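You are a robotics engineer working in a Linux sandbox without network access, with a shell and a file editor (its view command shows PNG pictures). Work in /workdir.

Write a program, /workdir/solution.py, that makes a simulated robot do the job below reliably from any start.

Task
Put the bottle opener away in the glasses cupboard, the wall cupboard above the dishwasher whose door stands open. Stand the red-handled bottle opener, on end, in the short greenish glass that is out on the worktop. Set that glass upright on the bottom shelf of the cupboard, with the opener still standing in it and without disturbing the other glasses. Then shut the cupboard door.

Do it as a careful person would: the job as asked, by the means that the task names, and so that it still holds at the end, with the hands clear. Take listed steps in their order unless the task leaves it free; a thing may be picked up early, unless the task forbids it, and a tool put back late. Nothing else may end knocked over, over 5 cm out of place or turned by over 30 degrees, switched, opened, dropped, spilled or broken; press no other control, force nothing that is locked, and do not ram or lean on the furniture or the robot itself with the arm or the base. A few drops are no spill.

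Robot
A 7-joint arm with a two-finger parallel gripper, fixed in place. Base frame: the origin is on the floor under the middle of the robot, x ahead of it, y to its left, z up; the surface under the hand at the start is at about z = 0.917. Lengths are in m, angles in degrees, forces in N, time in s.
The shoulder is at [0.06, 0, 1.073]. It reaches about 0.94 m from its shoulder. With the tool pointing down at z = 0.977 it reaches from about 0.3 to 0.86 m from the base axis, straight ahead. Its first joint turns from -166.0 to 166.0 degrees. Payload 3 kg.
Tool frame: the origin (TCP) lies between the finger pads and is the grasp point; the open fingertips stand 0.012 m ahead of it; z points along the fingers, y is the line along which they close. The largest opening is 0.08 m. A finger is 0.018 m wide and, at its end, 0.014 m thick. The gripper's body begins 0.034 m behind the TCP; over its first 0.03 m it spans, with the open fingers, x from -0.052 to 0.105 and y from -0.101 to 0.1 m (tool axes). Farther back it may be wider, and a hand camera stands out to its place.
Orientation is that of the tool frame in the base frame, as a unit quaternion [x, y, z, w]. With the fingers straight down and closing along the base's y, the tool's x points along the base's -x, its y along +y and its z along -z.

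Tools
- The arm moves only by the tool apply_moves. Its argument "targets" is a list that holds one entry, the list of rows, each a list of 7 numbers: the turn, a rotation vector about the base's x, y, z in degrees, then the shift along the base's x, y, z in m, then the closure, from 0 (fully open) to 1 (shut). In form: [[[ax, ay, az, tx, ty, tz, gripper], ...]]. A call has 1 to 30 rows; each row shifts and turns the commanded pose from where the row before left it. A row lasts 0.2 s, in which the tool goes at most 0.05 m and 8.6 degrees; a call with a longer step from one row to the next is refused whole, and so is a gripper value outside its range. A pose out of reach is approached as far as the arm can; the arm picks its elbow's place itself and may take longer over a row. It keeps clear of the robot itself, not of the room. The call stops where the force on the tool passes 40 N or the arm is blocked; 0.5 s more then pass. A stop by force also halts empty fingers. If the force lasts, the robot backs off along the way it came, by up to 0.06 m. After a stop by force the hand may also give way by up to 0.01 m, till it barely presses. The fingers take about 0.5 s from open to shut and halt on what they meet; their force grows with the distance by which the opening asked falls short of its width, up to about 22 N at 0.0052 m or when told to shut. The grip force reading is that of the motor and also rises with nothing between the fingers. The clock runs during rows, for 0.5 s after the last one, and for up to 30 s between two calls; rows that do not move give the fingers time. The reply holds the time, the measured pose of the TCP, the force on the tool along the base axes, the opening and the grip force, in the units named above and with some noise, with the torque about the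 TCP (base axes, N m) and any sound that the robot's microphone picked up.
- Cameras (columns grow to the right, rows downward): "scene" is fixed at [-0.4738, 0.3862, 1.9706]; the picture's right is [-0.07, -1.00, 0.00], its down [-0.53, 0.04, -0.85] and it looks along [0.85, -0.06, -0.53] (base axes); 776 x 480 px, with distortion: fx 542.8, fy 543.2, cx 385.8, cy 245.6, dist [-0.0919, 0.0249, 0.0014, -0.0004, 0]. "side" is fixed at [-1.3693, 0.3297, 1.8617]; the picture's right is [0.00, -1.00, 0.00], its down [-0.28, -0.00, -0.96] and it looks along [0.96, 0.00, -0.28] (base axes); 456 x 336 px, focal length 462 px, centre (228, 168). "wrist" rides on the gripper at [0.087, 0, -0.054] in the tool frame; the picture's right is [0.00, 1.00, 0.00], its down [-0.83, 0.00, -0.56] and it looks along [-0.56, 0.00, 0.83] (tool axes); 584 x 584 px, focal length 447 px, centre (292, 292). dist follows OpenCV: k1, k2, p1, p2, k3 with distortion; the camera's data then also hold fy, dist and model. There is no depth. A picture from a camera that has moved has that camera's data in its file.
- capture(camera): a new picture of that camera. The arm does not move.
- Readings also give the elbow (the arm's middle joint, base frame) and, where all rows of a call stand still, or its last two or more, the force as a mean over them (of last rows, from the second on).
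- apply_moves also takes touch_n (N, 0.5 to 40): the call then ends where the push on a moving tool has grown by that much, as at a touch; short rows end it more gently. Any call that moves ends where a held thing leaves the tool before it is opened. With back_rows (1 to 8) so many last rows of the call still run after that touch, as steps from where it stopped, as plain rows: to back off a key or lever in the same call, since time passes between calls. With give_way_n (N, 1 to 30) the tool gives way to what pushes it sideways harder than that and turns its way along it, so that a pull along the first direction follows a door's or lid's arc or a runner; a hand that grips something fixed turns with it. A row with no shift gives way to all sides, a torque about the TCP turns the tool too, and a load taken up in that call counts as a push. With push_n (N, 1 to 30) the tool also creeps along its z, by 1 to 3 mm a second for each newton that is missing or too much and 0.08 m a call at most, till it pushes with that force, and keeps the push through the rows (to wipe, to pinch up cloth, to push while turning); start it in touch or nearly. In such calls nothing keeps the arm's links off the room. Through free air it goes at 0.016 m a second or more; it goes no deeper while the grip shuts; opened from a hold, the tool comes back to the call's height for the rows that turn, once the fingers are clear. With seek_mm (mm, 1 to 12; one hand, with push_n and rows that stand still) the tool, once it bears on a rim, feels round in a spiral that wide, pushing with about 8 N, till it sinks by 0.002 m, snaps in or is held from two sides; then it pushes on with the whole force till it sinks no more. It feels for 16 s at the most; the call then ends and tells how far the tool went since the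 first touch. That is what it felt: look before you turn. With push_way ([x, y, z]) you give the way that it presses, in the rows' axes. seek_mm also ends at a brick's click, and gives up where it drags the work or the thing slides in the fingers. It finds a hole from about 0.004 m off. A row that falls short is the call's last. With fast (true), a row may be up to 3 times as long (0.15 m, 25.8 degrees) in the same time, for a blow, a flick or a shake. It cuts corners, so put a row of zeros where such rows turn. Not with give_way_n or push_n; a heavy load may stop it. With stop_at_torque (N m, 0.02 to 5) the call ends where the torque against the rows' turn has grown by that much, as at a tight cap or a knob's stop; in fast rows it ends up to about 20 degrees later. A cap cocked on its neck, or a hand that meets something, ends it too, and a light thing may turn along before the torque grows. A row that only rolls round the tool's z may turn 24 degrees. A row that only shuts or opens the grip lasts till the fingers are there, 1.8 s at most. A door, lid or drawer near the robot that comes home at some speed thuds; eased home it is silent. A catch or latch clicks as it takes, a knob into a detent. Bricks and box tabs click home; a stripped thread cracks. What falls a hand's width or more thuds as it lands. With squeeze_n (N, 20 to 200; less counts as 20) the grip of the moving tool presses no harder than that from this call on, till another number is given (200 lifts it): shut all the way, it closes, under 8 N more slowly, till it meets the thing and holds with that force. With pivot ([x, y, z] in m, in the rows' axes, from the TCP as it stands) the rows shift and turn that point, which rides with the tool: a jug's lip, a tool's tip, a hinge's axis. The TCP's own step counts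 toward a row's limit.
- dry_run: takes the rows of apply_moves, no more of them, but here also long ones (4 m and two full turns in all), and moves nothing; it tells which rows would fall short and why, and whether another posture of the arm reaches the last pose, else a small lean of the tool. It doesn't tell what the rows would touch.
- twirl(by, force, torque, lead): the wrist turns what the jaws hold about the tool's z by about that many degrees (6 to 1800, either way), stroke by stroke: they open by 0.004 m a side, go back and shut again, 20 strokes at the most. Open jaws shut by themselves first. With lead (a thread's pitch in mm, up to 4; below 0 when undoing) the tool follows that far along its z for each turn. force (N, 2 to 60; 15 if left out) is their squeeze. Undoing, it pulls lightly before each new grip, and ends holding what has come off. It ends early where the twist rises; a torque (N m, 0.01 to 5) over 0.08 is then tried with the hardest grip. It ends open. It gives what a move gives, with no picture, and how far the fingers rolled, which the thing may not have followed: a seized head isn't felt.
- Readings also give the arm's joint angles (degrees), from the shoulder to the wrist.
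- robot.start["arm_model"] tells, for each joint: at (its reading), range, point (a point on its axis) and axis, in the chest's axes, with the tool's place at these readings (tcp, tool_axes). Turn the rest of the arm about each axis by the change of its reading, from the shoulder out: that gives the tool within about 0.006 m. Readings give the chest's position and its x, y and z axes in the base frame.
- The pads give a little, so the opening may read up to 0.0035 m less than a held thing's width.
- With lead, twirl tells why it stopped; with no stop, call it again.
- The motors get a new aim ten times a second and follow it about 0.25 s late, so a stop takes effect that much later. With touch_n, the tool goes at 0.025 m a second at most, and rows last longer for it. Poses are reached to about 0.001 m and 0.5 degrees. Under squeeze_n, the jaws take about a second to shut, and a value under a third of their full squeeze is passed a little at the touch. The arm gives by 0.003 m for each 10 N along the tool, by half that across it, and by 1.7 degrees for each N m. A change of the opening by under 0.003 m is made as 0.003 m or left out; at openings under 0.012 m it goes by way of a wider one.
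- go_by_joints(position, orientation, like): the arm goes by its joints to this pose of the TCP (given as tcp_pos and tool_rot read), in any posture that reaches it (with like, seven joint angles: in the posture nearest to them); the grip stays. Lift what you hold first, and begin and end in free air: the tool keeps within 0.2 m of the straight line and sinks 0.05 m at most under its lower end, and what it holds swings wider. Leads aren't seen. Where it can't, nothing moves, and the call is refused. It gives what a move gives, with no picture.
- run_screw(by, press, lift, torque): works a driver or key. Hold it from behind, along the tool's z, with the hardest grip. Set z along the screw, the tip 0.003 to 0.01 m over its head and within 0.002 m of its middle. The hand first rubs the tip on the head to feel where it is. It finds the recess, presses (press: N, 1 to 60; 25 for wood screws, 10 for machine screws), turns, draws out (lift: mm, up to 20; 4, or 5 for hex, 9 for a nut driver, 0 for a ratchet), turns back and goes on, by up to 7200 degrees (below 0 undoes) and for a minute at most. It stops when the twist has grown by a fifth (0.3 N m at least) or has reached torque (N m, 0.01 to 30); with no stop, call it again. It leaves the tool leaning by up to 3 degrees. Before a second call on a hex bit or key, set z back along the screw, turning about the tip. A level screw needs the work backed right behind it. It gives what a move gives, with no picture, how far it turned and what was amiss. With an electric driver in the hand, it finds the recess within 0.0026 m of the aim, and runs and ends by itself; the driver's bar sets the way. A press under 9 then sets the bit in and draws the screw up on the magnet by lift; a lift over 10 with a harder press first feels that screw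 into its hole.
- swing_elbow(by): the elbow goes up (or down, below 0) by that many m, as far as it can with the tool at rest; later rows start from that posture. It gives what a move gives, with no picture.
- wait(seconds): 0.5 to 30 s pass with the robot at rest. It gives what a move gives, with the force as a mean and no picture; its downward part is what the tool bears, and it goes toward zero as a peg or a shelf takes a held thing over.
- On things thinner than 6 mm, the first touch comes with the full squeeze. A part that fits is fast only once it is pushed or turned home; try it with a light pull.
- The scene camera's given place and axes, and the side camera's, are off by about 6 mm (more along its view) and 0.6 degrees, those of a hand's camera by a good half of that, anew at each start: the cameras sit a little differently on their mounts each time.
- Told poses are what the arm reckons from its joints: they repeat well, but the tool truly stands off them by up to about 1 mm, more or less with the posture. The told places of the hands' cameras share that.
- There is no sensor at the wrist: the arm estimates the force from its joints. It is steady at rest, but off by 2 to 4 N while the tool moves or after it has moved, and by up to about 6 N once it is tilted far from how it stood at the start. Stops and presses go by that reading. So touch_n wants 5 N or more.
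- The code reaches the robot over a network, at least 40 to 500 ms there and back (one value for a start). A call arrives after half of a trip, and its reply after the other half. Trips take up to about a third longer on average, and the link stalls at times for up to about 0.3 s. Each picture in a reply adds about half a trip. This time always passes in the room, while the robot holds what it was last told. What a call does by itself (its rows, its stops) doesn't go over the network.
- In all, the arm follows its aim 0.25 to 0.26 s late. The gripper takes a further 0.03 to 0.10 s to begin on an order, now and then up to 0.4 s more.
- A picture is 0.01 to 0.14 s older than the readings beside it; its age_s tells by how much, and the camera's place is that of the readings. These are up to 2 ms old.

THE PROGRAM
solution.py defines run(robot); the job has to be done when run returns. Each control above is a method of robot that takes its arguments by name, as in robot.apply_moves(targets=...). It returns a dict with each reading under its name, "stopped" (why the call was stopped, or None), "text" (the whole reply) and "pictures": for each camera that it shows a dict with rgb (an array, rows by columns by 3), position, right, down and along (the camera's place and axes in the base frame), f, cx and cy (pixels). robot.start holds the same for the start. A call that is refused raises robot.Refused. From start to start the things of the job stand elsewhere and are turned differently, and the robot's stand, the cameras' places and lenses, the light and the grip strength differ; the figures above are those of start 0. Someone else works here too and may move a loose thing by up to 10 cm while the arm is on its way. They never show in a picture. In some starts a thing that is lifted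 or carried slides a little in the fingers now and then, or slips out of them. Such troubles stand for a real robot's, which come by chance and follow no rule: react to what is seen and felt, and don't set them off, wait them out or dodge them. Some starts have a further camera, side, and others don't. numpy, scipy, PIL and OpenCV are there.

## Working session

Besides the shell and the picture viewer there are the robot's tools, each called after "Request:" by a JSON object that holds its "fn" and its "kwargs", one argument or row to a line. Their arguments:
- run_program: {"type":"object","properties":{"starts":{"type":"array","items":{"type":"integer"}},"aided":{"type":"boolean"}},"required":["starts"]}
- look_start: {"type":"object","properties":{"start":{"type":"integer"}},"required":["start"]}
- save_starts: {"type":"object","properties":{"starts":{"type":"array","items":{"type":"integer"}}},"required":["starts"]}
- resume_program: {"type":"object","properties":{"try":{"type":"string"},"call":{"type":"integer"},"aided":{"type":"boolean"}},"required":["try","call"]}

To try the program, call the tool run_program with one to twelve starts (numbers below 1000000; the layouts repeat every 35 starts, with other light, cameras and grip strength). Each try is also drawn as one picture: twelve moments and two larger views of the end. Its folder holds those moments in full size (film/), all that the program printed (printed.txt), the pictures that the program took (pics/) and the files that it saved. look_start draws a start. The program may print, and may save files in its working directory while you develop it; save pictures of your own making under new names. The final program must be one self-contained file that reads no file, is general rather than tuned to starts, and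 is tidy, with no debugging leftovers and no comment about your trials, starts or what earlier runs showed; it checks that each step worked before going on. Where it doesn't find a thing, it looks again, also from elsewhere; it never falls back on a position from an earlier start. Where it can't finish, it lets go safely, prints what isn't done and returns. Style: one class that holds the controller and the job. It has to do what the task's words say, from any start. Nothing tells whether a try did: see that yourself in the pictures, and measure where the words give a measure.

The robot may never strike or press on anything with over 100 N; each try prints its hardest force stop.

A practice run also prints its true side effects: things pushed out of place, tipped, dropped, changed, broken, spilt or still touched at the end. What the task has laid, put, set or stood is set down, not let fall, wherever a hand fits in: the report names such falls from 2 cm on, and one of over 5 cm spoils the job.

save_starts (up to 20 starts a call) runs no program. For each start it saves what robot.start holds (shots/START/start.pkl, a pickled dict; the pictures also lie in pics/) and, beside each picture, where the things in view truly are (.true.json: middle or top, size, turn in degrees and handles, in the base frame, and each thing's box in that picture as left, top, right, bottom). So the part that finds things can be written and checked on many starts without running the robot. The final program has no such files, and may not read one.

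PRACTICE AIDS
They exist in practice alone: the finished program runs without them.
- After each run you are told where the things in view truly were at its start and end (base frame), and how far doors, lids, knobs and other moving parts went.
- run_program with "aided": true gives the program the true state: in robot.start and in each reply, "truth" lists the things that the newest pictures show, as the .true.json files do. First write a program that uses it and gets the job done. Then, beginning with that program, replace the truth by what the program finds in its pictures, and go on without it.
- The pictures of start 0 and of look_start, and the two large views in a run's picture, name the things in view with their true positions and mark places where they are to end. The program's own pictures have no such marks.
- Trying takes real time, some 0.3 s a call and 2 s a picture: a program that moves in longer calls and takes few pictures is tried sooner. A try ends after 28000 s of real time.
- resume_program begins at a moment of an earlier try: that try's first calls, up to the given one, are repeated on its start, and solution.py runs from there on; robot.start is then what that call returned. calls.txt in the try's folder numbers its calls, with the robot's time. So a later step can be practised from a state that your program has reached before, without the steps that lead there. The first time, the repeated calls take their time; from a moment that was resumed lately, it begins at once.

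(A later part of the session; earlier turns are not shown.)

```bash
cd /workdir && wc -l src/*.py && cat src/10_model.py src/20_view.py
```

```text
  304 src/10_model.py
  122 src/20_view.py
  138 src/30_fine.py
  436 src/40_motion.py
  120 src/45_find.py
  345 src/50_job.py
    5 src/90_dev.py
   26 src/90_exp.py
 1496 total
"""Stand the bottle opener in the green glass, put the glass in the cupboard, shut the door.

Places are in the kitchen frame: its origin is on the floor under the cupboard door's hinge,
x points into the wall, y to the left and z up. Where that frame lies is found from the pictures.
Lengths are in m and angles in degrees.
"""
import re
from contextlib import suppress
from itertools import product

import cv2
import numpy as np
from scipy.spatial.transform import Rotation

UP = np.array([0.0, 0.0, 1.0])

# The arm: modified Denavit-Hartenberg rows (a, d, alpha), and how its readings map to them.
SHOULDER = (0.06, 0.0, 1.073)
LINKS = ((0, 0, 0), (0, 0, -90), (0, 0.316, 90), (0.0825, 0, 90),
         (-0.0825, 0.384, -90), (0, 0, 90), (0.088, 0.207, 90))
JOINT_SIGN = np.array([1, 1, 1, -1, 1, -1, 1])
JOINT_ZERO = np.array([0, 0, 0, 0, 0, 180, 180])
JOINT_WEIGHT = np.array([1.0, 1.0, 1.0, 1.0, 0.7, 0.7, 0.5])
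LEVER = 0.2  # the shift that counts as much as a turn of one radian

# Balls (x, y, z, radius) that cover each link in its own frame; the last is the tool frame.
LINK_BALLS = (
    [(0, 0, -0.25, 0.09), (0, 0, -0.15, 0.065), (0, 0, -0.05, 0.065), (0, -0.075, 0, 0.06)],
    [(0, 0, 0.075, 0.06), (0, -0.07, 0.03, 0.062), (0, -0.13, 0, 0.06), (0, -0.19, 0, 0.06)],
    [(0, 0, -0.07, 0.06), (0.04, 0.025, -0.035, 0.06), (0.0825, 0.06, 0, 0.06)],
    [(0, 0, 0.06, 0.06), (0, 0, 0, 0.058), (-0.04, 0.04, 0.025, 0.06), (-0.0825, 0.09, 0, 0.06)],
    [(0, 0, -0.23, 0.06), (0, 0.03, -0.175, 0.056), (0, 0.07, -0.12, 0.044),
     (0, 0.085, -0.065, 0.044), (0, 0.085, 0, 0.054), (0, 0.04, 0, 0.052)],
    [(0, 0, 0.01, 0.052), (0.045, 0.005, 0.01, 0.054), (0.088, 0.045, 0, 0.048),
     (0.088, -0.01, 0, 0.048)],
    [(0, 0, -0.14, 0.048), (0, 0, -0.112, 0.046), (0, 0.07, -0.108, 0.018)]
    + [(x, y, -0.122, 0.024) for x in (-0.018, 0.018) for y in (-0.05, -0.075)]
    + [(0, y, -0.053, 0.021) for y in np.linspace(-0.081, 0.081, 7)]
    + [(0, y, -0.082, 0.03) for y in np.linspace(-0.072, 0.072, 5)]
    + [(-0.043, y, z, 0.012) for y in (-0.007, 0.007) for z in (-0.054, -0.068)]
    + [(0.06, 0, -0.076, 0.012), (0.092, 0, -0.06, 0.02)],
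)
FINGERTIP = 0.012

# The kitchen's furniture as boxes (x0, x1, y0, y1, z0, z1) with the look of their surface.
WORKTOP, SHELF = 0.91, 1.364
SHELF_FRONT, SHELF_RIGHT = 0.011, -0.568
DOOR_WIDTH, DOOR_FACE, DOOR_BOTTOM = 0.584, -0.009, 1.347
DARK, WOOD, PALE, MIXED = range(4)
FURNITURE = (
    ((-0.294, 0.32, -2.2, 0.06, 0.87, WORKTOP), DARK),       # worktop
    ((-0.32, 0.3, -2.2, 0.6, 0.0, 0.87), MIXED),             # oven and dishwasher
    ((-0.27, 0.25, -1.2, -0.605, WORKTOP, 0.917), DARK),     # hob
    ((-0.21, 0.22, -1.16, -0.655, WORKTOP, 0.962), DARK),    # pan supports
    ((-1.2, -0.3, 0.03, 0.6, 0.12, 0.87), WOOD),             # sink unit
    ((-1.21, -0.3, 0.005, 0.06, 0.87, WORKTOP), DARK),       # worktop round the sink
    ((-1.21, -0.9, 0.06, 0.6, 0.87, WORKTOP), DARK),
    ((-0.9, 0.3, 0.06, 0.6, 0.87, 0.915), MIXED),            # sink
    ((-0.3, 0.14, 0.1, 0.52, WORKTOP, 1.05), MIXED),         # dish rack
    ((0.312, 0.5, -2.2, 0.8, 0.0, 2.6), PALE),               # tiled wall
    ((-1.21, 0.3, 0.6, 0.8, 0.0, 2.6), PALE),                # window wall
    ((-1.85, -1.21, 0.27, 0.8, 0.0, 2.6), PALE),             # pillar
    ((-0.186, 0.3, -1.21, -0.625, 1.83, 1.9), MIXED),        # cooker hood
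    ((-0.01, 0.3, -2.4, -1.28, 1.315, 2.1), WOOD),           # next wall cupboard
    ((-0.019, 0.3, -0.595, 0.012, 1.315, 1.346), WOOD),      # pelmet
    ((SHELF_FRONT, 0.3, SHELF_RIGHT, -0.015, 1.346, SHELF), PALE),  # bottom shelf
    ((0.032, 0.3, SHELF_RIGHT, -0.015, 1.582, 2.064), PALE),  # shelves above it
    ((0.283, 0.3, SHELF_RIGHT, -0.015, SHELF, 1.582), PALE),  # back panel
    ((SHELF_FRONT, 0.3, -0.587, SHELF_RIGHT, 1.346, 2.064), WOOD),  # side panels
    ((SHELF_FRONT, 0.3, -0.015, 0.004, 1.346, 2.064), WOOD),
    ((0.013, 0.3, SHELF_RIGHT, -0.567, SHELF, 2.064), PALE),  # their linings
    ((0.013, 0.3, -0.016, -0.015, SHELF, 2.064), PALE),
)
DOOR_PARTS = (
    ((DOOR_FACE, 0.009, -DOOR_WIDTH, 0.0, DOOR_BOTTOM, 2.063), WOOD),
    ((-0.044, DOOR_FACE, -0.537, -0.523, 1.38, 1.58), MIXED),  # handle
)
KITCHEN_ROLL = ((0.127, -0.018), 0.075, WORKTOP, 1.2)
ROBOT_STAND = (  # in the base frame
    ((-0.195, -0.115, 0.125, 0.205, 0.7, 1.55), MIXED),
    ((-0.23, -0.04, 0.1, 0.26, 1.49, 1.64), MIXED),
    ((-0.23, 0.17, -0.17, 0.22, 0.0, 0.745), MIXED),
)

# Edges to look for: one end, the other end, the way to the side with more of a shade, that shade.
PAD_EDGES = [edge for s in (-1, 1) for edge in (  # the open fingers' black pads, in the tool frame
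    ((0.009, s * 0.0491, -0.004), (0.009, s * 0.0491, 0.011), (0, s, 0), "light"),
    ((0.008, s * 0.0481, -0.005), (-0.007, s * 0.0481, -0.005), (0, s, 0), "light"))]
KITCHEN_EDGES = (
    ((SHELF_FRONT, -0.56, 1.347), (SHELF_FRONT, -0.1, 1.347), (0, 0, -1), "wood"),
    ((SHELF_FRONT, SHELF_RIGHT, 1.37), (SHELF_FRONT, SHELF_RIGHT, 1.6), (0, -1, 0), "wood"),
    ((SHELF_FRONT, -0.585, 1.37), (SHELF_FRONT, -0.585, 1.6), (0, 1, 0), "wood"),
    ((0.312, -0.75, WORKTOP), (0.312, -0.1, WORKTOP), (0, 0, 1), "light"),
    ((-0.292, -0.6, WORKTOP), (-0.292, -0.02, WORKTOP), (-1, 0, 0), "light"),
)
DOOR_EDGE = ((DOOR_FACE, -DOOR_WIDTH, DOOR_BOTTOM), (DOOR_FACE, -DOOR_WIDTH, 1.65), (0, 1, 0), "wood")
DOOR_FROM_INSIDE = (
    DOOR_EDGE, ((-DOOR_FACE, -0.05, DOOR_BOTTOM), (-DOOR_FACE, -DOOR_WIDTH, DOOR_BOTTOM), (0, 0, 1), "wood"))
DOOR_FROM_OUTSIDE = (
    DOOR_EDGE, ((-0.037, -0.524, 1.38), (-0.037, -0.524, 1.58), (0, 1, 0), "wood"),
    ((-0.037, -0.536, 1.38), (-0.037, -0.536, 1.58), (0, -1, 0), "wood"))

# The things of the job.
GLASS_RADIUS, GLASS_HEIGHT, GLASS_FLOOR = 0.035, 0.08, 0.012
TUMBLER_RADIUS, TUMBLER_HEIGHT = 0.035, 0.095
HANDLE = ((-0.022, 0.0058), (-0.011, 0.0106), (0.007, 0.011), (0.035, 0.009), (0.065, 0.0058))
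OPENER_TIP = 0.118  # from the thickest part of its handle, which is called its middle here
OPENER_BALLS = ((-0.008, 0.015), (0.015, 0.014), (0.04, 0.013), (0.065, 0.014), (0.097, 0.023))
OPENER_AXIS = WORKTOP + 0.0115
OPENER_RING, RING_RADIUS = 0.099, 0.018  # its steel head

# Places on the worktop to look at, and the x and y values of those where things may be put down.
LOOKOUTS = ((-0.04, -0.38), (-0.04, -0.18), (-0.04, -0.58), (0.13, -0.35), (-0.18, -0.35))
SPARE_PLACES = (-0.14, -0.04), (-0.45, -0.35, -0.25, -0.15)

# How the glass is held: the grip's height over its foot, how far the grip stays short of its axis
# so that the gripper's body clears the rim, and the foot's height over the shelf.
GRIP_HEIGHT, GRIP_SHORT, LIFT = 0.064, 0.006, 0.016


def unit(v):
    return v / (np.linalg.norm(v, axis=-1, keepdims=True) + 1e-12)


def heading(azimuth):
    a = np.radians(azimuth)
    return np.stack([np.cos(a), np.sin(a), np.zeros_like(a)], -1)


def azimuth_of(v):
    return np.degrees(np.arctan2(v[..., 1], v[..., 0]))


def wrap(angle):
    return (angle + 180) % 360 - 180


def grid(*values):
    """Every combination of the values, as one array for each of them."""
    return np.array(list(product(*values)), float).T


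def place(x, y, z):
    return np.stack(np.broadcast_arrays(x, y, z), -1).astype(float)


def shifted(poses, shift):
    offsets = np.zeros(np.shape(shift)[:-1] + (4, 4))
    offsets[..., :3, 3] = shift
    return poses + offsets


def flat_pose(x, y, yaw):
    poses = np.tile(np.eye(4), np.shape(yaw) + (1, 1))
    poses[..., :3, 0], poses[..., :3, 1] = heading(yaw), heading(yaw + 90)
    return shifted(poses, place(x, y, 0))


def apply(pose, points):
    return np.asarray(points, float) @ pose[:3, :3].T + pose[:3, 3]


def aim(point, azimuth, pitch, roll=0.0):
    """Tool poses that point along an azimuth, pitched down, with the camera on the upper side.

    The roll turns them about the level line of that azimuth.
    """
    azimuth, pitch, roll = np.broadcast_arrays(azimuth, np.radians(pitch), np.radians(roll))
    ahead, left = heading(azimuth), heading(azimuth + 90)
    up = np.cos(roll)[..., None] * UP + np.sin(roll)[..., None] * left
    c, s = np.cos(pitch)[..., None], np.sin(pitch)[..., None]
    x, z = s * ahead + c * up, c * ahead - s * up
    poses = np.tile(np.eye(4), azimuth.shape + (1, 1))
    poses[..., :3, :] = np.stack([x, np.cross(z, x), z, np.broadcast_to(point, x.shape)], -1)
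    return poses


def side_grasp(foot, azimuth, pitch):
    """Tool poses that hold the glass from the side."""
    return aim(foot + GRIP_HEIGHT * UP - GRIP_SHORT * heading(azimuth), azimuth, pitch)


def turn_between(a, b):
    """Rotation vectors (radians) that turn the axes of poses a into those of b."""
    m = b[..., :3, :3] @ np.swapaxes(a[..., :3, :3], -1, -2)
    v = np.stack([m[..., 2, 1] - m[..., 1, 2], m[..., 0, 2] - m[..., 2, 0],
                  m[..., 1, 0] - m[..., 0, 1]], -1)
    angle = np.arctan2(np.linalg.norm(v, axis=-1), np.trace(m, axis1=-2, axis2=-1) - 1)
    return unit(v) * angle[..., None]


def between(a, b, shares):
    """The poses at those shares of the straight way from a to b."""
    shares = np.reshape(shares, (-1, 1))
    poses = shifted(a, (b - a)[..., :3, 3] * shares)
    poses[:, :3, :3] = Rotation.from_rotvec(turn_between(a, b) * shares).as_matrix() @ a[..., :3, :3]
    return poses


def alike(a, b, distance, angle):
    return (np.linalg.norm(a[:3, 3] - b[:3, 3]) < distance
            and np.linalg.norm(turn_between(a, b)) < np.radians(angle))


def link_frames(base, postures):
    """The frames of all links, shaped (postures, links, 4, 4); the last is the tool's."""
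    angles = np.radians(np.atleast_2d(postures) * JOINT_SIGN + JOINT_ZERO)
    frame, frames = base @ shifted(np.eye(4), SHOULDER), []
    for (a, d, alpha), angle in zip(LINKS, angles.T):
        c, s = np.cos(angle), np.sin(angle)
        ca, sa = np.cos(np.radians(alpha)), np.sin(np.radians(alpha))
        step = np.tile([[0, 0, 0, a], [0, 0, -sa, -d * sa], [0, 0, ca, d * ca], [0, 0, 0, 1.0]],
                       (len(angle), 1, 1))
        step[:, 0, 0], step[:, 1, 0], step[:, 2, 0] = c, s * ca, s * sa
        step[:, 0, 1], step[:, 1, 1], step[:, 2, 1] = -s, c * ca, c * sa
        frame = frame @ step
        frames.append(frame)
    return np.stack(frames, 1)


def jacobian(frames):
    """How the tool shifts and turns with each joint, shaped (postures, joints, 6)."""
    axes = frames[:, :, :3, 2] * JOINT_SIGN[:, None]
    return np.concatenate([np.cross(axes, frames[:, -1:, :3, 3] - frames[:, :, :3, 3]), axes * LEVER], -1)


def agility(frames):
    """How far the arm is from a singularity: the least singular value of its Jacobian."""
    return np.linalg.svd(jacobian(frames), compute_uv=False)[:, -1]


def plain(postures):
    """Which postures are ordinary enough for go_by_joints to find them again."""
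    frames, angles = link_frames(np.eye(4), postures), np.atleast_2d(postures).T
    elbow, tool = frames[:, 3], frames[:, -1]
    upright = (np.abs(elbow[:, 2, 2]) < 0.3) & (angles[1] > -50) & (angles[5] > 45)
    return upright | (elbow[:, 2, 3] > tool[:, 2, 3] + 0.1) & (tool[:, 2, 2] < 0)


def place_balls(frames, balls):
    """Middles (postures, balls, 3) and radii of the balls that ride on the given frames."""
    balls = [np.reshape(group, (-1, 4)) for group in balls]
    middles = [group[:, :3] @ np.swapaxes(frames[:, i, :3, :3], 1, 2) + frames[:, i, None, :3, 3]
               for i, group in enumerate(balls)]
    return np.concatenate(middles, 1).astype(np.float32), np.concatenate(balls)[:, 3]


def finger_balls(opening):
    return [(0, side * (opening / 2 + out), z, radius) for side in (-1, 1)
            for out, z, radius in ((0.007, 0.002, 0.012), (0.013, -0.02, 0.014))]


def boxes(parts, pose=np.eye(4)):
    """Solids as rows: middle (3), half size (3), rounding of the upright edges, yaw, look."""
    rows = []
    for bounds, look in parts:
        low, high = np.reshape(bounds, (3, 2)).T
        rows.append([*apply(pose, (low + high) / 2), *(high - low) / 2, 0,
                     azimuth_of(pose[:3, 0]), look])
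    return rows


def cylinder(middle, radius, bottom, top):
    return [middle[0], middle[1], (bottom + top) / 2, 0, 0, (top - bottom) / 2, radius, 0, MIXED]


def door_pose(angle):
    return flat_pose(0, 0, -angle)


def in_solid_axes(vectors, solids):
    """Components of vectors (..., solids, 3) along the solids' own axes."""
    c, s = np.float32(heading(solids[:, 7]).T[:2])
    x, y, z = np.moveaxis(vectors, -1, 0)
    return c * x + s * y, c * y - s * x, z


def distances(points, solids):
    """Signed distance from each point to each solid."""
    solids = np.array(solids, np.float32)
    local = in_solid_axes(points[..., None, :] - solids[:, :3], solids)
    x, y, z = (np.abs(v) - half for v, half in zip(local, solids[:, 3:6].T))

    def corner(u, v):
        outside = np.sqrt(np.maximum(u, 0) ** 2 + np.maximum(v, 0) ** 2)
        return outside + np.minimum(np.maximum(u, v), 0)

    return corner(corner(x, y) - solids[:, 6], z)


def first_hit(origin, rays, solids):
    """How far each ray runs, and the look of the solid that it meets."""
    solids = np.array(solids, np.float32)
    half = solids[:, 3:6] + solids[:, 6:7] * np.float32([1, 1, 0])
    starts = in_solid_axes(np.float32(origin) - solids[:, :3], solids)
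    ways = in_solid_axes(np.float32(rays)[:, None], solids)
    enter, leave = np.float32(0), np.float32(99)
    for start, way, size in zip(starts, ways, half.T):
        pace = 1 / (way + np.float32(1e-9))
        middle, span = -start * pace, size * np.abs(pace)
        enter, leave = np.maximum(enter, middle - span), np.minimum(leave, middle + span)
    reach = np.where((enter < leave) & (enter > 0), enter, np.inf)
    nearest = reach.min(1)
    return nearest, np.where(np.isfinite(nearest), solids[reach.argmin(1), 8], MIXED).astype(int)


def camera_pose(picture):
    pose = np.eye(4)
    pose[:3] = np.stack([picture[k] for k in ("right", "down", "along", "position")], 1)
    return pose


def seen_from(pose, picture):
    return dict(picture, **dict(zip(("right", "down", "along", "position"), pose[:3].T)))


def lens(picture):
    matrix = np.array([[picture["f"], 0, picture["cx"] - 0.5],
                       [0, picture.get("fy", picture["f"]), picture["cy"] - 0.5], [0, 0, 1]])
    return matrix, np.array(picture.get("dist", np.zeros(5)), float)


def pixel_rays(picture, pixels):
    """Unit rays through pixels, in the camera's own axes."""
    flat = cv2.undistortPoints(np.float64(pixels)[:, None], *lens(picture))[:, 0]
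    return unit(np.c_[flat, np.ones(len(flat))])


def project(picture, points):
    """Where points appear in a picture of the hand camera; far outside it if behind the lens."""
    pose = camera_pose(picture)
    local = (points - pose[:3, 3]) @ pose[:3, :3]
    pixels = local @ lens(picture)[0].T
    ahead = local[..., 2:] > 0.01
    return np.where(ahead, pixels[..., :2] / np.maximum(local[..., 2:], 0.01), -1e3)


def sample(image, pixels, outside=0.0):
    """The image's values at an array of pixels, which is shaped (rows, columns, 2)."""
    return cv2.remap(np.float32(image), np.float32(pixels), None, cv2.INTER_LINEAR,
                     borderMode=cv2.BORDER_CONSTANT, borderValue=(outside,) * 3)


def ramp(value, low, high):
    return np.clip((value - low) / (high - low), 0, 1)


def smooth(picture, sigma):
    return cv2.GaussianBlur(np.float32(picture["rgb"]), (0, 0), sigma)


def warmth(rgb):
    return (rgb[..., 0] - rgb[..., 2]) / (rgb.sum(-1) + 45)


def surface_looks(picture, sigma):
    """For each pixel, how much it looks DARK, like WOOD and PALE."""
    rgb = smooth(picture, sigma)
    grey, warm = rgb.mean(-1), warmth(rgb)
    wood = ramp(warm - np.percentile(warm[grey > 60], 10), 0.09, 0.16)
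    white = np.percentile(grey, 97) + 60
    dark = (1 - wood) * ramp(grey / white, 0.28, 0.16)
    return np.stack([dark, wood, 1 - wood - dark], -1)


def climb(score, start, steps, halvings):
    """Pattern search for the greatest score; returns the place and its score."""
    best, steps = np.array(start, float), np.array(steps, float)
    moves = np.unique(grid(*[(-1, 0, 1)] * len(best)).T * (steps > 0), axis=0)
    moves = moves[np.abs(moves).sum(1) > 0]
    top = score(best)
    for _ in range(halvings):
        for _ in range(8):
            tries = best + moves * steps
            scores = [score(values) for values in tries]
            if max(scores) <= top:
                break
            best, top = tries[np.argmax(scores)], max(scores)
        steps /= 2
    return best, top


def ray_evidence(picture, arm_balls, count):
    """About so many rays of a picture (base frame) that miss the robot, and what they show."""
    rows, columns = picture["rgb"].shape[:2]
    stride = np.sqrt(rows * columns / count)
    pixels = grid(np.arange(stride / 2, columns, stride), np.arange(stride / 2, rows, stride)).T
    pose = camera_pose(picture)
    origin, rays = pose[:3, 3], pixel_rays(picture, pixels) @ pose[:3, :3].T
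    offsets, radii = arm_balls[0] - origin, arm_balls[1]
    along = rays @ offsets.T
    distance = np.linalg.norm(offsets, axis=1)
    on_arm = (along > 0) & (distance ** 2 - along ** 2 < radii ** 2) & (distance > 2 * radii)
    free = ~on_arm.any(1) & np.isinf(first_hit(origin, rays, boxes(ROBOT_STAND))[0])
    looks = sample(surface_looks(picture, stride / 4), pixels[None, free])[0]
    return origin, rays[free], np.c_[looks - 0.2 - looks.mean(0) / 2, np.zeros(len(looks))]


def agreement(evidence, x, y, yaw, door):
    """How well the furniture explains the rays, with the base and the door standing so."""
    base = flat_pose(x, y, yaw)
    solids = boxes(DOOR_PARTS, door_pose(door)) + FURNITURE_SOLIDS
    total = 0.0
    for origin, rays, looks in evidence:
        seen = first_hit(apply(base, origin), rays @ base[:3, :3].T, solids)[1]
        total += looks[np.arange(len(seen)), seen].sum()
    return total / sum(len(rays) for _, rays, _ in evidence)


def fit_kitchen(shots):
    """The base's x, y and yaw in the kitchen and the door's angle, and how well they fit.

    Each shot is a picture in the base frame with the balls of the arm at that time.
    """
    coarse, fine = ([ray_evidence(*shot, count) for shot in shots] for count in (300, 2500))
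    stands = grid(np.arange(-1.05, -0.4, 0.1), np.arange(-1.4, -0.15, 0.1),
                  np.arange(-180, 180, 12), [60]).T
    best = stands[np.argsort([-agreement(coarse, *stand) for stand in stands])[:10]]
    rough = [climb(lambda v: agreement(coarse, *v), stand, (0.05, 0.05, 5, 0), 2)
             for stand in best]
    stand = max(rough, key=lambda found: agreement(fine, *found[0]))[0]
    stand[3] = max(range(0, 106, 5), key=lambda door: agreement(fine, *stand[:3], door))
    return climb(lambda v: agreement(fine, *v), stand, (0.02, 0.02, 1.5, 3), 3)


FURNITURE_SOLIDS = boxes(FURNITURE) + [cylinder(*KITCHEN_ROLL)]
```

```bash
cd /workdir && cat src/30_fine.py src/40_motion.py
```

```text
def shades(picture):
    """How light and how wood-coloured each pixel is, in steps of a clear contrast."""
    rgb = smooth(picture, 0.8)
    red, green = rgb[..., 0], rgb[..., 1]
    return {"light": np.log(rgb.mean(-1) + 12) / 0.5, "wood": (red - green) / (red + green + 40) / 0.08}


def edge_score(picture, edges, poses):
    """How well the picture shows the edges, for each of the poses that they might have."""
    images, total = shades(picture), 0.0
    for a, b, side, shade in edges:
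        line = np.linspace(a, b, 20)
        points = np.vstack([line, line[10] + 0.002 * np.array(side)])
        pixels = project(picture, points @ np.swapaxes(poses[:, :3, :3], 1, 2) + poses[:, None, :3, 3])
        normal = unit(pixels[:, 11] - pixels[:, 10])[:, ::-1] * (1, -1)
        normal *= np.sign(((pixels[:, -1] - pixels[:, 10]) * normal).sum(1, keepdims=True))
        for width in (1.2, 2.5, 5):
            more, less = (sample(images[shade], pixels[:, :-1] + way * normal[:, None], np.nan)
                          for way in (width, -width))
            total += np.nan_to_num(np.tanh(more - less)).mean(1) / 3
    return total


def search(score, spans, count):
    """Where within the spans about zero a score of many places at once is greatest."""
    best, spans = np.zeros(len(spans)), np.array(spans, float)
    for _ in range(3):
        tries = best + grid(*np.linspace(-spans, spans, count).T).T
        scores = score(*tries.T)
        best, spans, count = tries[scores.argmax()], spans * 3 / (count - 1), 9
    return best, scores.max()


def find_rims(picture, middle, span, radius, contrast):
    """Level, bright rings within a span of a point, best first, as (score, place)."""
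    size = max(int(picture["f"] * 0.004 / np.linalg.norm(picture["position"] - middle)), 2)
    disc = cv2.getStructuringElement(cv2.MORPH_ELLIPSE, (2 * size + 1,) * 2)
    ridges = np.tanh(cv2.morphologyEx(shades(picture)["light"], cv2.MORPH_TOPHAT, disc) / contrast)
    steps = np.arange(-span - 0.045, span + 0.045, 0.001)
    plane = middle + place(steps[:, None], steps, 0)
    off = np.abs(np.hypot(*np.mgrid[-45:46, -45:46]) / 1000 - radius)
    on, beside = off < 0.001, (off > 0.004) & (off < 0.008)
    scores = cv2.filter2D(sample(ridges, project(picture, plane)), -1,
                          on / on.sum() - beside / beside.sum())[45:-45, 45:-45]
    plane, rims = plane[45:-45, 45:-45], []
    for _ in range(10):
        best = np.unravel_index(scores.argmax(), scores.shape)
        rims.append((scores[best], plane[best]))
        scores[np.linalg.norm(plane - plane[best], axis=-1) < 2 * radius - 0.005] = -1
    return rims


def red_patches(picture):
    """The outlines of the largest red patches."""
    red, green, blue = np.moveaxis(smooth(picture, 1.0), -1, 0)
    excess, near = red - green, np.ones((7, 7))
    mask = (excess > 0.3 * (red + green) + 6) & (green - blue < 0.3 * excess)
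    mask &= excess > cv2.dilate(excess, near) / 2
    mask = cv2.morphologyEx(np.uint8(mask), cv2.MORPH_CLOSE, near)
    outlines = cv2.findContours(mask, cv2.RETR_EXTERNAL, cv2.CHAIN_APPROX_SIMPLE)[0]
    return [outline[:, 0] for outline in sorted(outlines, key=cv2.contourArea, reverse=True)[:4]
            if cv2.contourArea(outline) > 150]


def filled(picture, pixels):
    mask = np.zeros(picture["rgb"].shape[:2], np.uint8)
    return cv2.fillConvexPoly(mask, cv2.convexHull(np.int32(pixels * 16)), 1, shift=4)


def handle_match(picture, patch, middle, way):
    """The overlap of a filled patch with the opener's handle, if that points along the way."""
    across = unit(np.cross(way, (0.3, 0.5, 0.8)))
    circle = heading(np.arange(0, 360, 20.0))[:, :2] @ (across, np.cross(way, across))
    points = np.vstack([middle + along * way + radius * circle for along, radius in HANDLE])
    handle = filled(picture, project(picture, points))
    return cv2.countNonZero(handle & patch) / max(cv2.countNonZero(handle | patch), 1)


def find_lying_opener(picture):
    """The best match for the opener on the worktop, its middle and the way to its head."""
    best = (0.0, None, None)
    for outline in red_patches(picture):
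        rays = pixel_rays(picture, outline) @ camera_pose(picture)[:3, :3].T
        if rays[:, 2].max() > -0.1:
            continue
        points = picture["position"] + rays * (OPENER_AXIS - picture["position"][2]) / rays[:, 2:]
        (x, y), (length, width), angle = cv2.minAreaRect(np.float32(points[:, :2]))
        if not 0.05 < max(length, width) < 0.2:
            continue
        patch = filled(picture, outline)
        for head in angle + 90 * (width > length) + np.array([0, 180]):
            start = (*((x, y) - 0.022 * heading(head)[:2]), head)
            found, match = climb(lambda v: handle_match(picture, patch, place(*v[:2], OPENER_AXIS),
                                                        heading(v[2])), start, (0.004, 0.004, 4), 4)
            middle, way = place(*found[:2], OPENER_AXIS), heading(found[2])
            ring = middle + OPENER_RING * way - 0.007 * UP
            match += min(find_rims(picture, ring, 0.006, RING_RADIUS, 0.6)[0][0], 0.4) / 2
            if match > best[0]:
                best = (match, middle, way)
    return best


def find_standing_opener(picture, foot):
    """The best match for the opener in a glass with its foot there, and the azimuth of its lean."""
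    def match(patch, lean, tilt, off):
        way = -unit(UP + np.tan(np.radians(tilt)) * heading(lean))
        at_rim = foot + GLASS_HEIGHT * UP + min(abs(off), 0.027) * heading(lean)
        middle = at_rim - way * ((GLASS_HEIGHT - GLASS_FLOOR) / way[2] + OPENER_TIP)
        return handle_match(picture, patch, middle, way) * (abs(tilt) < 42)

    best = (0.0, None)
    for outline in red_patches(picture):
        patch = filled(picture, outline)
        start = max(grid(range(0, 360, 15), (14, 24, 34), [0.023]).T, key=lambda v: match(patch, *v))
        found, score = climb(lambda v: match(patch, *v), start, (8, 5, 0.003), 2)
        if score > best[0]:
            best = (score, found[0])
    return best


def find_held_opener(picture, middle, way):
    """The same as for a lying opener, for one between the fingers, in the tool frame."""
    def pose(x, z, angle):
        return middle + (x, 0, z), Rotation.from_euler("y", angle, degrees=True).apply(way)

    def match(patch, x, z, angle):
        change = np.hypot(x, z) / 0.5 + abs(angle) / 1000
        return handle_match(picture, patch, *pose(x, z, angle)) - change

    best = (0.0, None, None)
    for outline, angle in product(red_patches(picture), (0, 20, 45, 70)):
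        patch = filled(picture, outline)
        found, score = climb(lambda v: match(patch, *v), (0, 0, angle), (0.003, 0.003, 6), 3)
        if score > best[0]:
            best = (score, *pose(*found))
    return best

STAND = "stand the bottle opener in the green glass"
SHELVE = "set that glass on the bottom shelf"
SHUT = "shut the cupboard door"

Setback = RuntimeError  # a step did not go as planned


class Job:
    """The controller and the job."""

    def __init__(self, robot):
        self.robot = robot
        self.state = robot.start
        self.rng = np.random.default_rng(1)
        self.limits = np.array(robot.start["arm_model"]["range"]) + (5, -5)
        self.limits[3, 0] = 36  # the elbow is straight a little beyond this
        self.closure = 0.0
        self.margin = 0.07  # kept from everything on free moves
        self.base = np.eye(4)
        self.camera = np.linalg.inv(self.tool) @ camera_pose(robot.start["pictures"]["wrist"])
        self.door = None  # its angle
        self.doubt = 8  # how far off that may be
        self.clicked = False  # whether the door's catch has been heard
        self.tumblers = None
        self.glass = None  # the middle of its foot
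        self.lean = None  # the azimuth to which the opener leans in the glass
        self.opener = None  # its middle and the way to its head, as it lies
        self.grip = None  # the same in the tool frame, while it is held
        self.carry = None  # the tool's poses from the worktop to the shelf, while the glass is held
        self.retreat = None  # the posture to go back to, once the arm has met something
        self.undone = [STAND, SHELVE, SHUT]

    # ---- What the arm is like and what is in its way

    @property
    def posture(self):
        return np.array(self.state["joint angles"], float)

    @property
    def tool(self):
        pose = shifted(np.eye(4), self.state["tcp_pos"])
        pose[:3, :3] = Rotation.from_quat(self.state["tool_rot"]).as_matrix()
        return self.base @ pose

    @property
    def hand(self):
        """Balls round the fingers and the opener in them."""
        balls = finger_balls(self.state["width"])
        if self.grip:
            balls += [(*(self.grip[0] + along * self.grip[1]), r) for along, r in OPENER_BALLS]
        return balls

    def room(self, *left_out):
        """All solids but the named ones; "inside" is the space in the cupboard."""
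        angles = [] if self.door is None else self.door + np.array([-1, 0, 1]) * self.doubt
        parts = {"door": [row for angle in angles for row in boxes(DOOR_PARTS, door_pose(angle))],
                 "inside": boxes([((SHELF_FRONT, 0.3, SHELF_RIGHT, 0, SHELF, 2.0), MIXED)]),
                 "tumblers": [cylinder(foot, TUMBLER_RADIUS, SHELF, SHELF + TUMBLER_HEIGHT)
                              for foot in self.tumblers or []]}
        if self.glass is None:
            parts["glass"] = boxes([((-0.3, 0.3, -0.65, 0.0, WORKTOP, 1.06), MIXED)])
        else:
            level = self.glass[2]
            parts["glass"] = [cylinder(self.glass, GLASS_RADIUS, level, level + GLASS_HEIGHT)]
            if self.lean is not None:
                butt = self.glass + 0.038 * heading(self.lean)
                parts["glass"].append(cylinder(butt, 0.028, level + GLASS_HEIGHT, level + 0.15))
        if self.opener:
            pose = flat_pose(*self.opener[0][:2], azimuth_of(self.opener[1]))
            parts["opener"] = boxes([((-0.022, OPENER_TIP, -0.02, 0.02, WORKTOP, 0.933), MIXED)], pose)
        solids = FURNITURE_SOLIDS + boxes(ROBOT_STAND, self.base)
        return solids + [row for name in parts if name not in left_out for row in parts[name]]

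    def gaps(self, postures, solids, extra):
        """The gaps of the arm, with extra balls on the tool, to each of the solids and to itself."""
        balls = LINK_BALLS[:-1] + (LINK_BALLS[-1] + extra,)
        link = np.repeat(np.arange(len(balls)), [len(group) for group in balls])
        middles, radii = place_balls(link_frames(self.base, postures), balls)
        gaps = [(distances(middles[:, link > 0], solids) - radii[link > 0, None]).min(1)]
        for far, near in ((link == 6, link < 4), ((link == 4) | (link == 5), link == 0)):
            apart = np.linalg.norm(middles[:, far, None] - middles[:, None, near], axis=-1)
            gaps.append((apart - radii[far, None] - radii[near]).min((1, 2)) - 0.01)
        return np.column_stack(gaps)

    def clearance(self, postures, solids, extra):
        return self.gaps(postures, solids, extra).min(1)

    def guard(self, ends, solids, extra, margin, slope=0.0):
        """A test of which postures keep a margin to each solid and to singularities.

        Where one of the end postures has less, that will do too, plus a slope per degree from it.
        """
        def spare(postures):
            return np.c_[self.gaps(postures, solids, extra),
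                         2 * agility(link_frames(self.base, postures)) - 0.024]

        def safe(postures):
            need = at_ends + slope * self.travel(postures[:, None], ends)[..., None]
            return (spare(postures) > np.minimum(need.min(1), margin)).all(1)

        at_ends = spare(ends) - 0.004
        return safe

    def strain(self, postures, gap):
        """A cost for being near things, the joints' ends or a singularity, and for a low elbow."""
        frames = link_frames(self.base, postures)
        spare = np.minimum(postures - self.limits[:, 0], self.limits[:, 1] - postures)
        return (np.where(gap > 0.004, (0.025 / np.maximum(gap, 0.004)) ** 2, np.inf)
                + ((np.maximum(18 - spare, 0) / 10) ** 2).sum(1)
                + (0.025 / agility(frames)) ** 2 + 0.6 * frames[:, 3, 2, 2] ** 2)

    def crowding(self, x, y, *left_out):
        """A cost for putting something down at places near other things."""
        solids = self.room(*left_out)[len(FURNITURE):]
        return 100 * np.maximum(0.2 - distances(place(x, y, WORKTOP + 0.05), solids).min(1), 0)

    def solve(self, postures, goals, hold="pose", rounds=8):
        """Postures near the given ones that reach the goals, and which of them do.

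        What is held to is the whole "pose", the place and the "tilt", or the "place" alone.
        """
        held = np.arange(6) < {"pose": 6, "tilt": 5, "place": 3}[hold]
        for done in range(rounds + 1):
            frames = link_frames(self.base, postures)
            tool = frames[:, -1]
            if hold == "pose":
                turn = turn_between(tool, goals)
            else:
                turn = np.cross((tool[:, :3, :3] @ goals[..., 2, :3, None])[..., 0], UP)
            error = np.c_[goals[..., :3, 3] - tool[:, :3, 3], turn * LEVER] * held
            if done == rounds:
                return postures, np.linalg.norm(error, axis=1) < 0.001
            rates = jacobian(frames) * held
            normal = np.swapaxes(rates, 1, 2) @ rates + 1e-4 * np.eye(6)
            step = np.degrees(rates @ np.linalg.solve(normal, error[..., None]))[..., 0]
            step /= np.maximum(np.abs(step).max(1, keepdims=True) / 35, 1)
            postures = np.clip(postures + step, *self.limits.T)

    def carry_on(self, postures, goals):
        """The same as solve, by the straight way that the tool takes under apply_moves."""
        starts = link_frames(self.base, postures)[:, -1]
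        for share in (0.25, 0.5, 0.75):
            postures = self.solve(postures, between(starts, goals, share), rounds=1)[0]
        return self.solve(postures, goals, rounds=4)

    def track(self, poses):
        """The postures in which the arm would now follow its tool through closely set poses."""
        postures = [self.posture]
        for pose in poses:
            postures.append(self.solve(postures[-1][None], pose, rounds=3)[0][0])
        return np.array(postures)

    def postures_for(self, goals, hold="pose", count=6000):
        """Many postures for the goals, each with the number of its goal."""
        which = np.arange(count) % len(goals)
        seeds = self.rng.uniform(*self.limits.T, (count, 7))
        near = self.rng.random(count) < 0.5
        seeds[near, :4] = self.posture[:4] + self.rng.normal(0, 20, (near.sum(), 4))
        postures, reached = self.solve(seeds, goals[which], hold, 25)
        return postures[reached], which[reached]

    def travel(self, a, b):
        return np.linalg.norm((a - b) * JOINT_WEIGHT, axis=-1)

    def choose(self, legs, costs, what):
        """The best postures from which to run through the legs, and the goal of each.

        A leg is (poses, solids, extra balls), with one pose for each of the costs.
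        """
        first, which = self.postures_for(legs[0][0])
        postures, cost = first, costs[which] + self.travel(first, self.posture) / 40 + 20 * ~plain(first)
        for poses, solids, extra in legs:
            before = postures
            if len(before):
                postures, reached = self.carry_on(before, poses[which])
                cost = cost + self.strain(postures, self.clearance(postures, solids, extra))
                cost += (self.travel(before, postures) / 30) ** 2
                keep = reached & np.isfinite(cost)
                first, postures, which, cost = first[keep], postures[keep], which[keep], cost[keep]
        if not len(first):
            raise Setback(f"the arm cannot reach {what}")
        best = np.argsort(cost)[:8]
        best = best[cost[best] < cost[best[0]] + 3]
        return first[best], which[best]

    def trace(self, postures, which, cost, stations, hold, stride):
        """Smooth paths of postures through the stations, with the goal and the cost of each.

        A station is (poses, gap): one pose for each goal, and a function that gives the
        clearance of postures there. The turns that are left free are searched by random drift,
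        with about a stride of joint travel at most from one station to the next.
        """
        count = 1200
        paths, drift = postures[:, None], np.zeros_like(postures)
        for poses, gap in stations:  # a run without drift tells which beginnings may end well
            postures = self.solve(postures, poses[which], hold, 3)[0]
        cost = cost + np.minimum(self.strain(postures, gap(postures)), 15) / 2
        for poses, gap in stations:
            alive = np.argsort(cost)[:np.isfinite(cost).sum()]
            if not len(alive):
                break
            pick = alive[(self.rng.random(count) ** 2 * len(alive)).astype(int)]
            paths, which, cost = paths[pick], which[pick], cost[pick]
            drift = 0.7 * drift[pick] + self.rng.normal(0, stride / 9, (count, 7)) / JOINT_WEIGHT
            drifted, found = self.solve(paths[:, -1] + drift, poses[which], hold)
            postures, reached = self.carry_on(paths[:, -1], link_frames(self.base, drifted)[:, -1])
            step = self.travel(postures, paths[:, -1])
            cost = cost + self.strain(postures, gap(postures)) / 2 + (1.6 * step / stride) ** 2
            cost[~found | ~reached | (step > stride)] = np.inf
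            paths = np.concatenate([paths, postures[:, None]], 1)
        alive = np.isfinite(cost)
        if not alive.any():
            raise Setback("the arm finds no way through")
        return paths[alive], which[alive], cost[alive]

    def route(self, goals):
        """A clear way by straight joint moves to one of the postures, and which one that is."""
        ends = np.vstack([self.posture, goals])
        safe = self.guard(ends, self.room(), self.hand, self.margin, 0.0005)

        def clear(a, b):
            return safe(np.linspace(a, b, int(self.travel(a, b) / 2.5) + 2)).all()

        for number, goal in enumerate(goals):
            if clear(ends[0], goal):
                return [goal], number
        ways = [self.grow_trees(ends, clear) for _ in range(3)]
        ways = [self.shorten(way, clear) for way in ways if way]
        if not ways:
            raise Setback("the arm finds no clear way")
        way = min(ways, key=lambda w: self.travel(np.array(w[1:]), np.array(w[:-1])).sum())
        return way[1:], int(self.travel(goals, way[-1]).argmin())

    def grow_trees(self, ends, clear):
        """RRT-Connect from the first of the ends to any of the others."""
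        trees = [[[ends[0]]], [[goal] for goal in ends[1:]]]  # a node is its way from the root

        def extend(tree, target):
            way = tree[self.travel(np.array([w[-1] for w in tree]), target).argmin()]
            share = min(1, 30 / (self.travel(way[-1], target) + 1e-9))
            step = way[-1] + (target - way[-1]) * share
            if not clear(way[-1], step):
                return None, False
            tree.append(way + [step])
            return tree[-1], share == 1

        for turn in range(1500):
            centre = ends[0] + (ends[1] - ends[0]) * self.rng.random()
            target = np.clip(self.rng.normal(centre, 30 + turn / 10), *self.limits.T)
            way, other, joined = extend(trees[turn % 2], target)[0], True, False
            while way and other and not joined:
                other, joined = extend(trees[1 - turn % 2], way[-1])
            if joined:
                return (way + other[-2::-1])[::-1 if turn % 2 else 1]
        return None

    def shorten(self, way, clear):
        for _ in range(40):
            if len(way) < 3:
                break
            i, j = sorted(self.rng.choice(len(way) - 1, 2, replace=False))
            a, b = (way[k] + (way[k + 1] - way[k]) * self.rng.random() for k in (i, j))
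            if clear(a, b):
                way = way[:i + 1] + [a, b] + way[j + 1:]
        kept, i = way[:1], 0
        while i < len(way) - 1:
            i = next(j for j in range(len(way) - 1, i, -1) if j == i + 1 or clear(way[i], way[j]))
            kept.append(way[i])
        return kept

    # ---- Moving

    def command(self, name, **arguments):
        """Give an order; returns why it was stopped, or the robot's refusal."""
        before = self.posture
        try:
            self.state = getattr(self.robot, name)(**arguments)
        except self.robot.Refused as refusal:
            return refusal
        self.clicked |= "click" in str(self.state.get("heard"))
        if re.search("leant on|was blocked|passed its limit", self.state["text"]):
            self.retreat = before if self.retreat is None else self.retreat
            raise Setback("the arm has met something")
        if "left the tool" in self.state["text"]:
            raise Setback("what was held has slipped out")
        return self.state["stopped"]

    def steps_through(self, poses, pace):
        """The tool's pose before and after each row that takes it through the poses."""
        steps = [self.tool]
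        for pose in poses:
            shift = np.linalg.norm(pose[:3, 3] - steps[-1][:3, 3])
            turn = np.degrees(np.linalg.norm(turn_between(steps[-1], pose)))
            count = int(max(shift / pace, turn / min(pace * 400, 6))) + 1
            steps.extend(between(steps[-1], pose, np.arange(1, count + 1) / count))
        return np.array(steps)

    def has_room(self, steps, gap=0.0):
        """Up to which of the steps the arm keeps a gap to the room, or the one that it has now."""
        safe = self.guard(self.posture[None], self.room("inside", "glass", "opener"), [], gap)
        return np.cumprod(safe(self.track(steps[1:]))) > 0

    def sweep(self, poses, pace, touch=None):
        """Take the tool through the poses; with touch, tells whether it met something."""
        steps = self.steps_through(poses, pace)
        if not self.has_room(steps, -0.02 if touch else 0.0).all():
            raise Setback("there is no room for the arm")
        steps = np.linalg.inv(self.base) @ steps
        rows = np.c_[np.degrees(turn_between(steps[:-1], steps[1:])), np.diff(steps[:, :3, 3], axis=0),
                     np.full(len(steps) - 1, self.closure)]
        options = {"touch_n": touch} if touch else {}
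        for part in np.array_split(rows, (len(rows) + 29) // 30):
            stopped = self.command("apply_moves", targets=[part.tolist()], **options)
            if stopped and (not touch or isinstance(stopped, self.robot.Refused)):
                raise Setback(f"the move was stopped: {stopped}")
            if stopped:
                return True
        return False

    def glide(self, goal, pace=0.015, touch=None):
        return self.sweep([goal], pace, touch)

    def jump(self, posture):
        """Go to a posture by the joints; tells whether the robot has done so."""
        pose = link_frames(np.eye(4), posture)[0, -1]
        return not self.command("go_by_joints", position=pose[:3, 3].tolist(), like=posture.tolist(),
                                orientation=Rotation.from_matrix(pose[:3, :3]).as_quat().tolist())

    def follow(self, way):
        """Go through the postures in short moves: by rows, or by the joints where rows stray.

        It ends early where neither is safe, or where the arm has come far off the way.
        """
        for goal in way:
            start = self.posture
            pieces = int(np.abs((goal - start) * JOINT_WEIGHT).max() / 30) + 1
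            for posture in np.linspace(start, goal, pieces + 1)[1:]:
                line = np.linspace(self.posture, posture, 9)
                poses = link_frames(self.base, line[1:])[:, -1]
                by_rows, safe = self.track(poses), self.guard(line[::8], self.room(), self.hand, 0.012)
                rows_do = safe(by_rows).all()
                by_joints = not rows_do or self.travel(by_rows[-1], posture) > 3
                if not (by_joints and plain(posture)[0] and safe(line).all() and self.jump(posture)):
                    if not rows_do:
                        return
                    self.sweep(poses, 0.04)
                if self.travel(self.posture, posture) > 25:
                    return

    def reach(self, postures):
        """Go by a clear way to one of the postures, or as near as the arm will; returns its number."""
        for _ in range(4):
            way, number = self.route(postures)
            self.follow(way)
            if alike(self.tool, link_frames(self.base, postures[number])[0, -1], 0.015, 4):
                return number
        raise Setback("the arm does not get to where it should")

    def go(self, legs, costs, what):
        """Go to the beginning of the best set of legs; returns its number."""
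        postures, which = self.choose(legs, costs, what)
        return which[self.reach(postures)]

    def creep(self, goal):
        """Glide slowly to a pose, where nothing should be in the way."""
        for _ in range(3):
            if not self.glide(goal, 0.004, touch=7):
                return
        raise Setback("something is in the hand's way")

    def set_fingers(self, *closures):
        """Take the fingers through the closures, a row for each; returns their opening."""
        self.closure = closures[-1]
        self.command("apply_moves", targets=[[[0] * 6 + [float(c)] for c in closures]])
        return self.state["width"]

    def set_down(self, pose, beyond):
        """Lower what is held till it rests; tells whether it does so at about that pose."""
        height = np.inf
        while self.glide(shifted(pose, -beyond * UP), 0.003, touch=6):
            before, height = height, self.tool[2, 3] - pose[2, 3]
            if height < 0.004 or before - height < 0.003:
                return height < 0.018
        return False

    def release(self):
        """Open the fingers, slowly at first."""
        held = 1 - self.state["width"] / 0.08
        if self.set_fingers(*np.maximum(held - np.array([0, 0.05, 0.1, 0.2, 0.4, 1, 1]), 0)) < 0.075:
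            raise Setback("the fingers do not open")
        self.grip = self.carry = None

    def draw_back(self, distance, rise):
        """Take the hand back from where its fingers point, and up, as far as there is room."""
        goal = shifted(self.tool, rise * UP - distance * self.tool[:3, 2] * (1, 1, 0))
        steps = self.steps_through([goal], 0.01)
        self.glide(steps[self.has_room(steps, 0.012)][-1], 0.01)

    # ---- Looking

    def shot(self, picture):
        """A picture with the balls of the arm as it stands, in the base frame."""
        frames = link_frames(np.eye(4), self.posture)
        middles, radii = place_balls(frames, LINK_BALLS[:-1] + (LINK_BALLS[-1] + self.hand,))
        return picture, (middles[0], radii + 0.005)

    def picture(self):
        """A picture of the hand camera, with the camera's place in the kitchen."""
        picture = self.robot.capture(camera="wrist")["pictures"]["wrist"]
        return seen_from(self.tool @ self.camera, picture)

    def look_at(self, point, distance, dips, azimuths=range(0, 360, 15)):
        """A picture of a point from about that far, looking down by one of the dips."""
        azimuth, dip, roll, scale = grid(azimuths, dips, range(0, 360, 30), (1, 0.85, 1.2))
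        views = aim(point, azimuth, dip) @ flat_pose(0, 0, roll)
        views = shifted(views, -views[:, :3, 2] * (distance * scale)[:, None])
        self.go([(views @ np.linalg.inv(self.camera), self.room(), self.hand)],
                np.abs(dip - dips[0]) / 10 + (scale != 1), "a place to look from")
        return self.picture()

    def look_round(self, near):
        """Pictures of the worktop with the spot that each shows, first where a thing last was."""
        spots = [place(x, y, WORKTOP) for x, y in LOOKOUTS]
        if near is not None:
            yield self.picture(), near
            self.draw_back(0.04, np.clip(1.1 - self.tool[2, 3], 0, 0.12))
            spots.insert(0, near)
        for dips, spot in product(((75, 60), (50, 40)), spots):
            try:
                picture = self.look_at(spot, 0.36, dips)
            except Setback:
                if self.retreat is not None or self.state["stopped"]:
                    raise
            else:
                yield picture, spot
```

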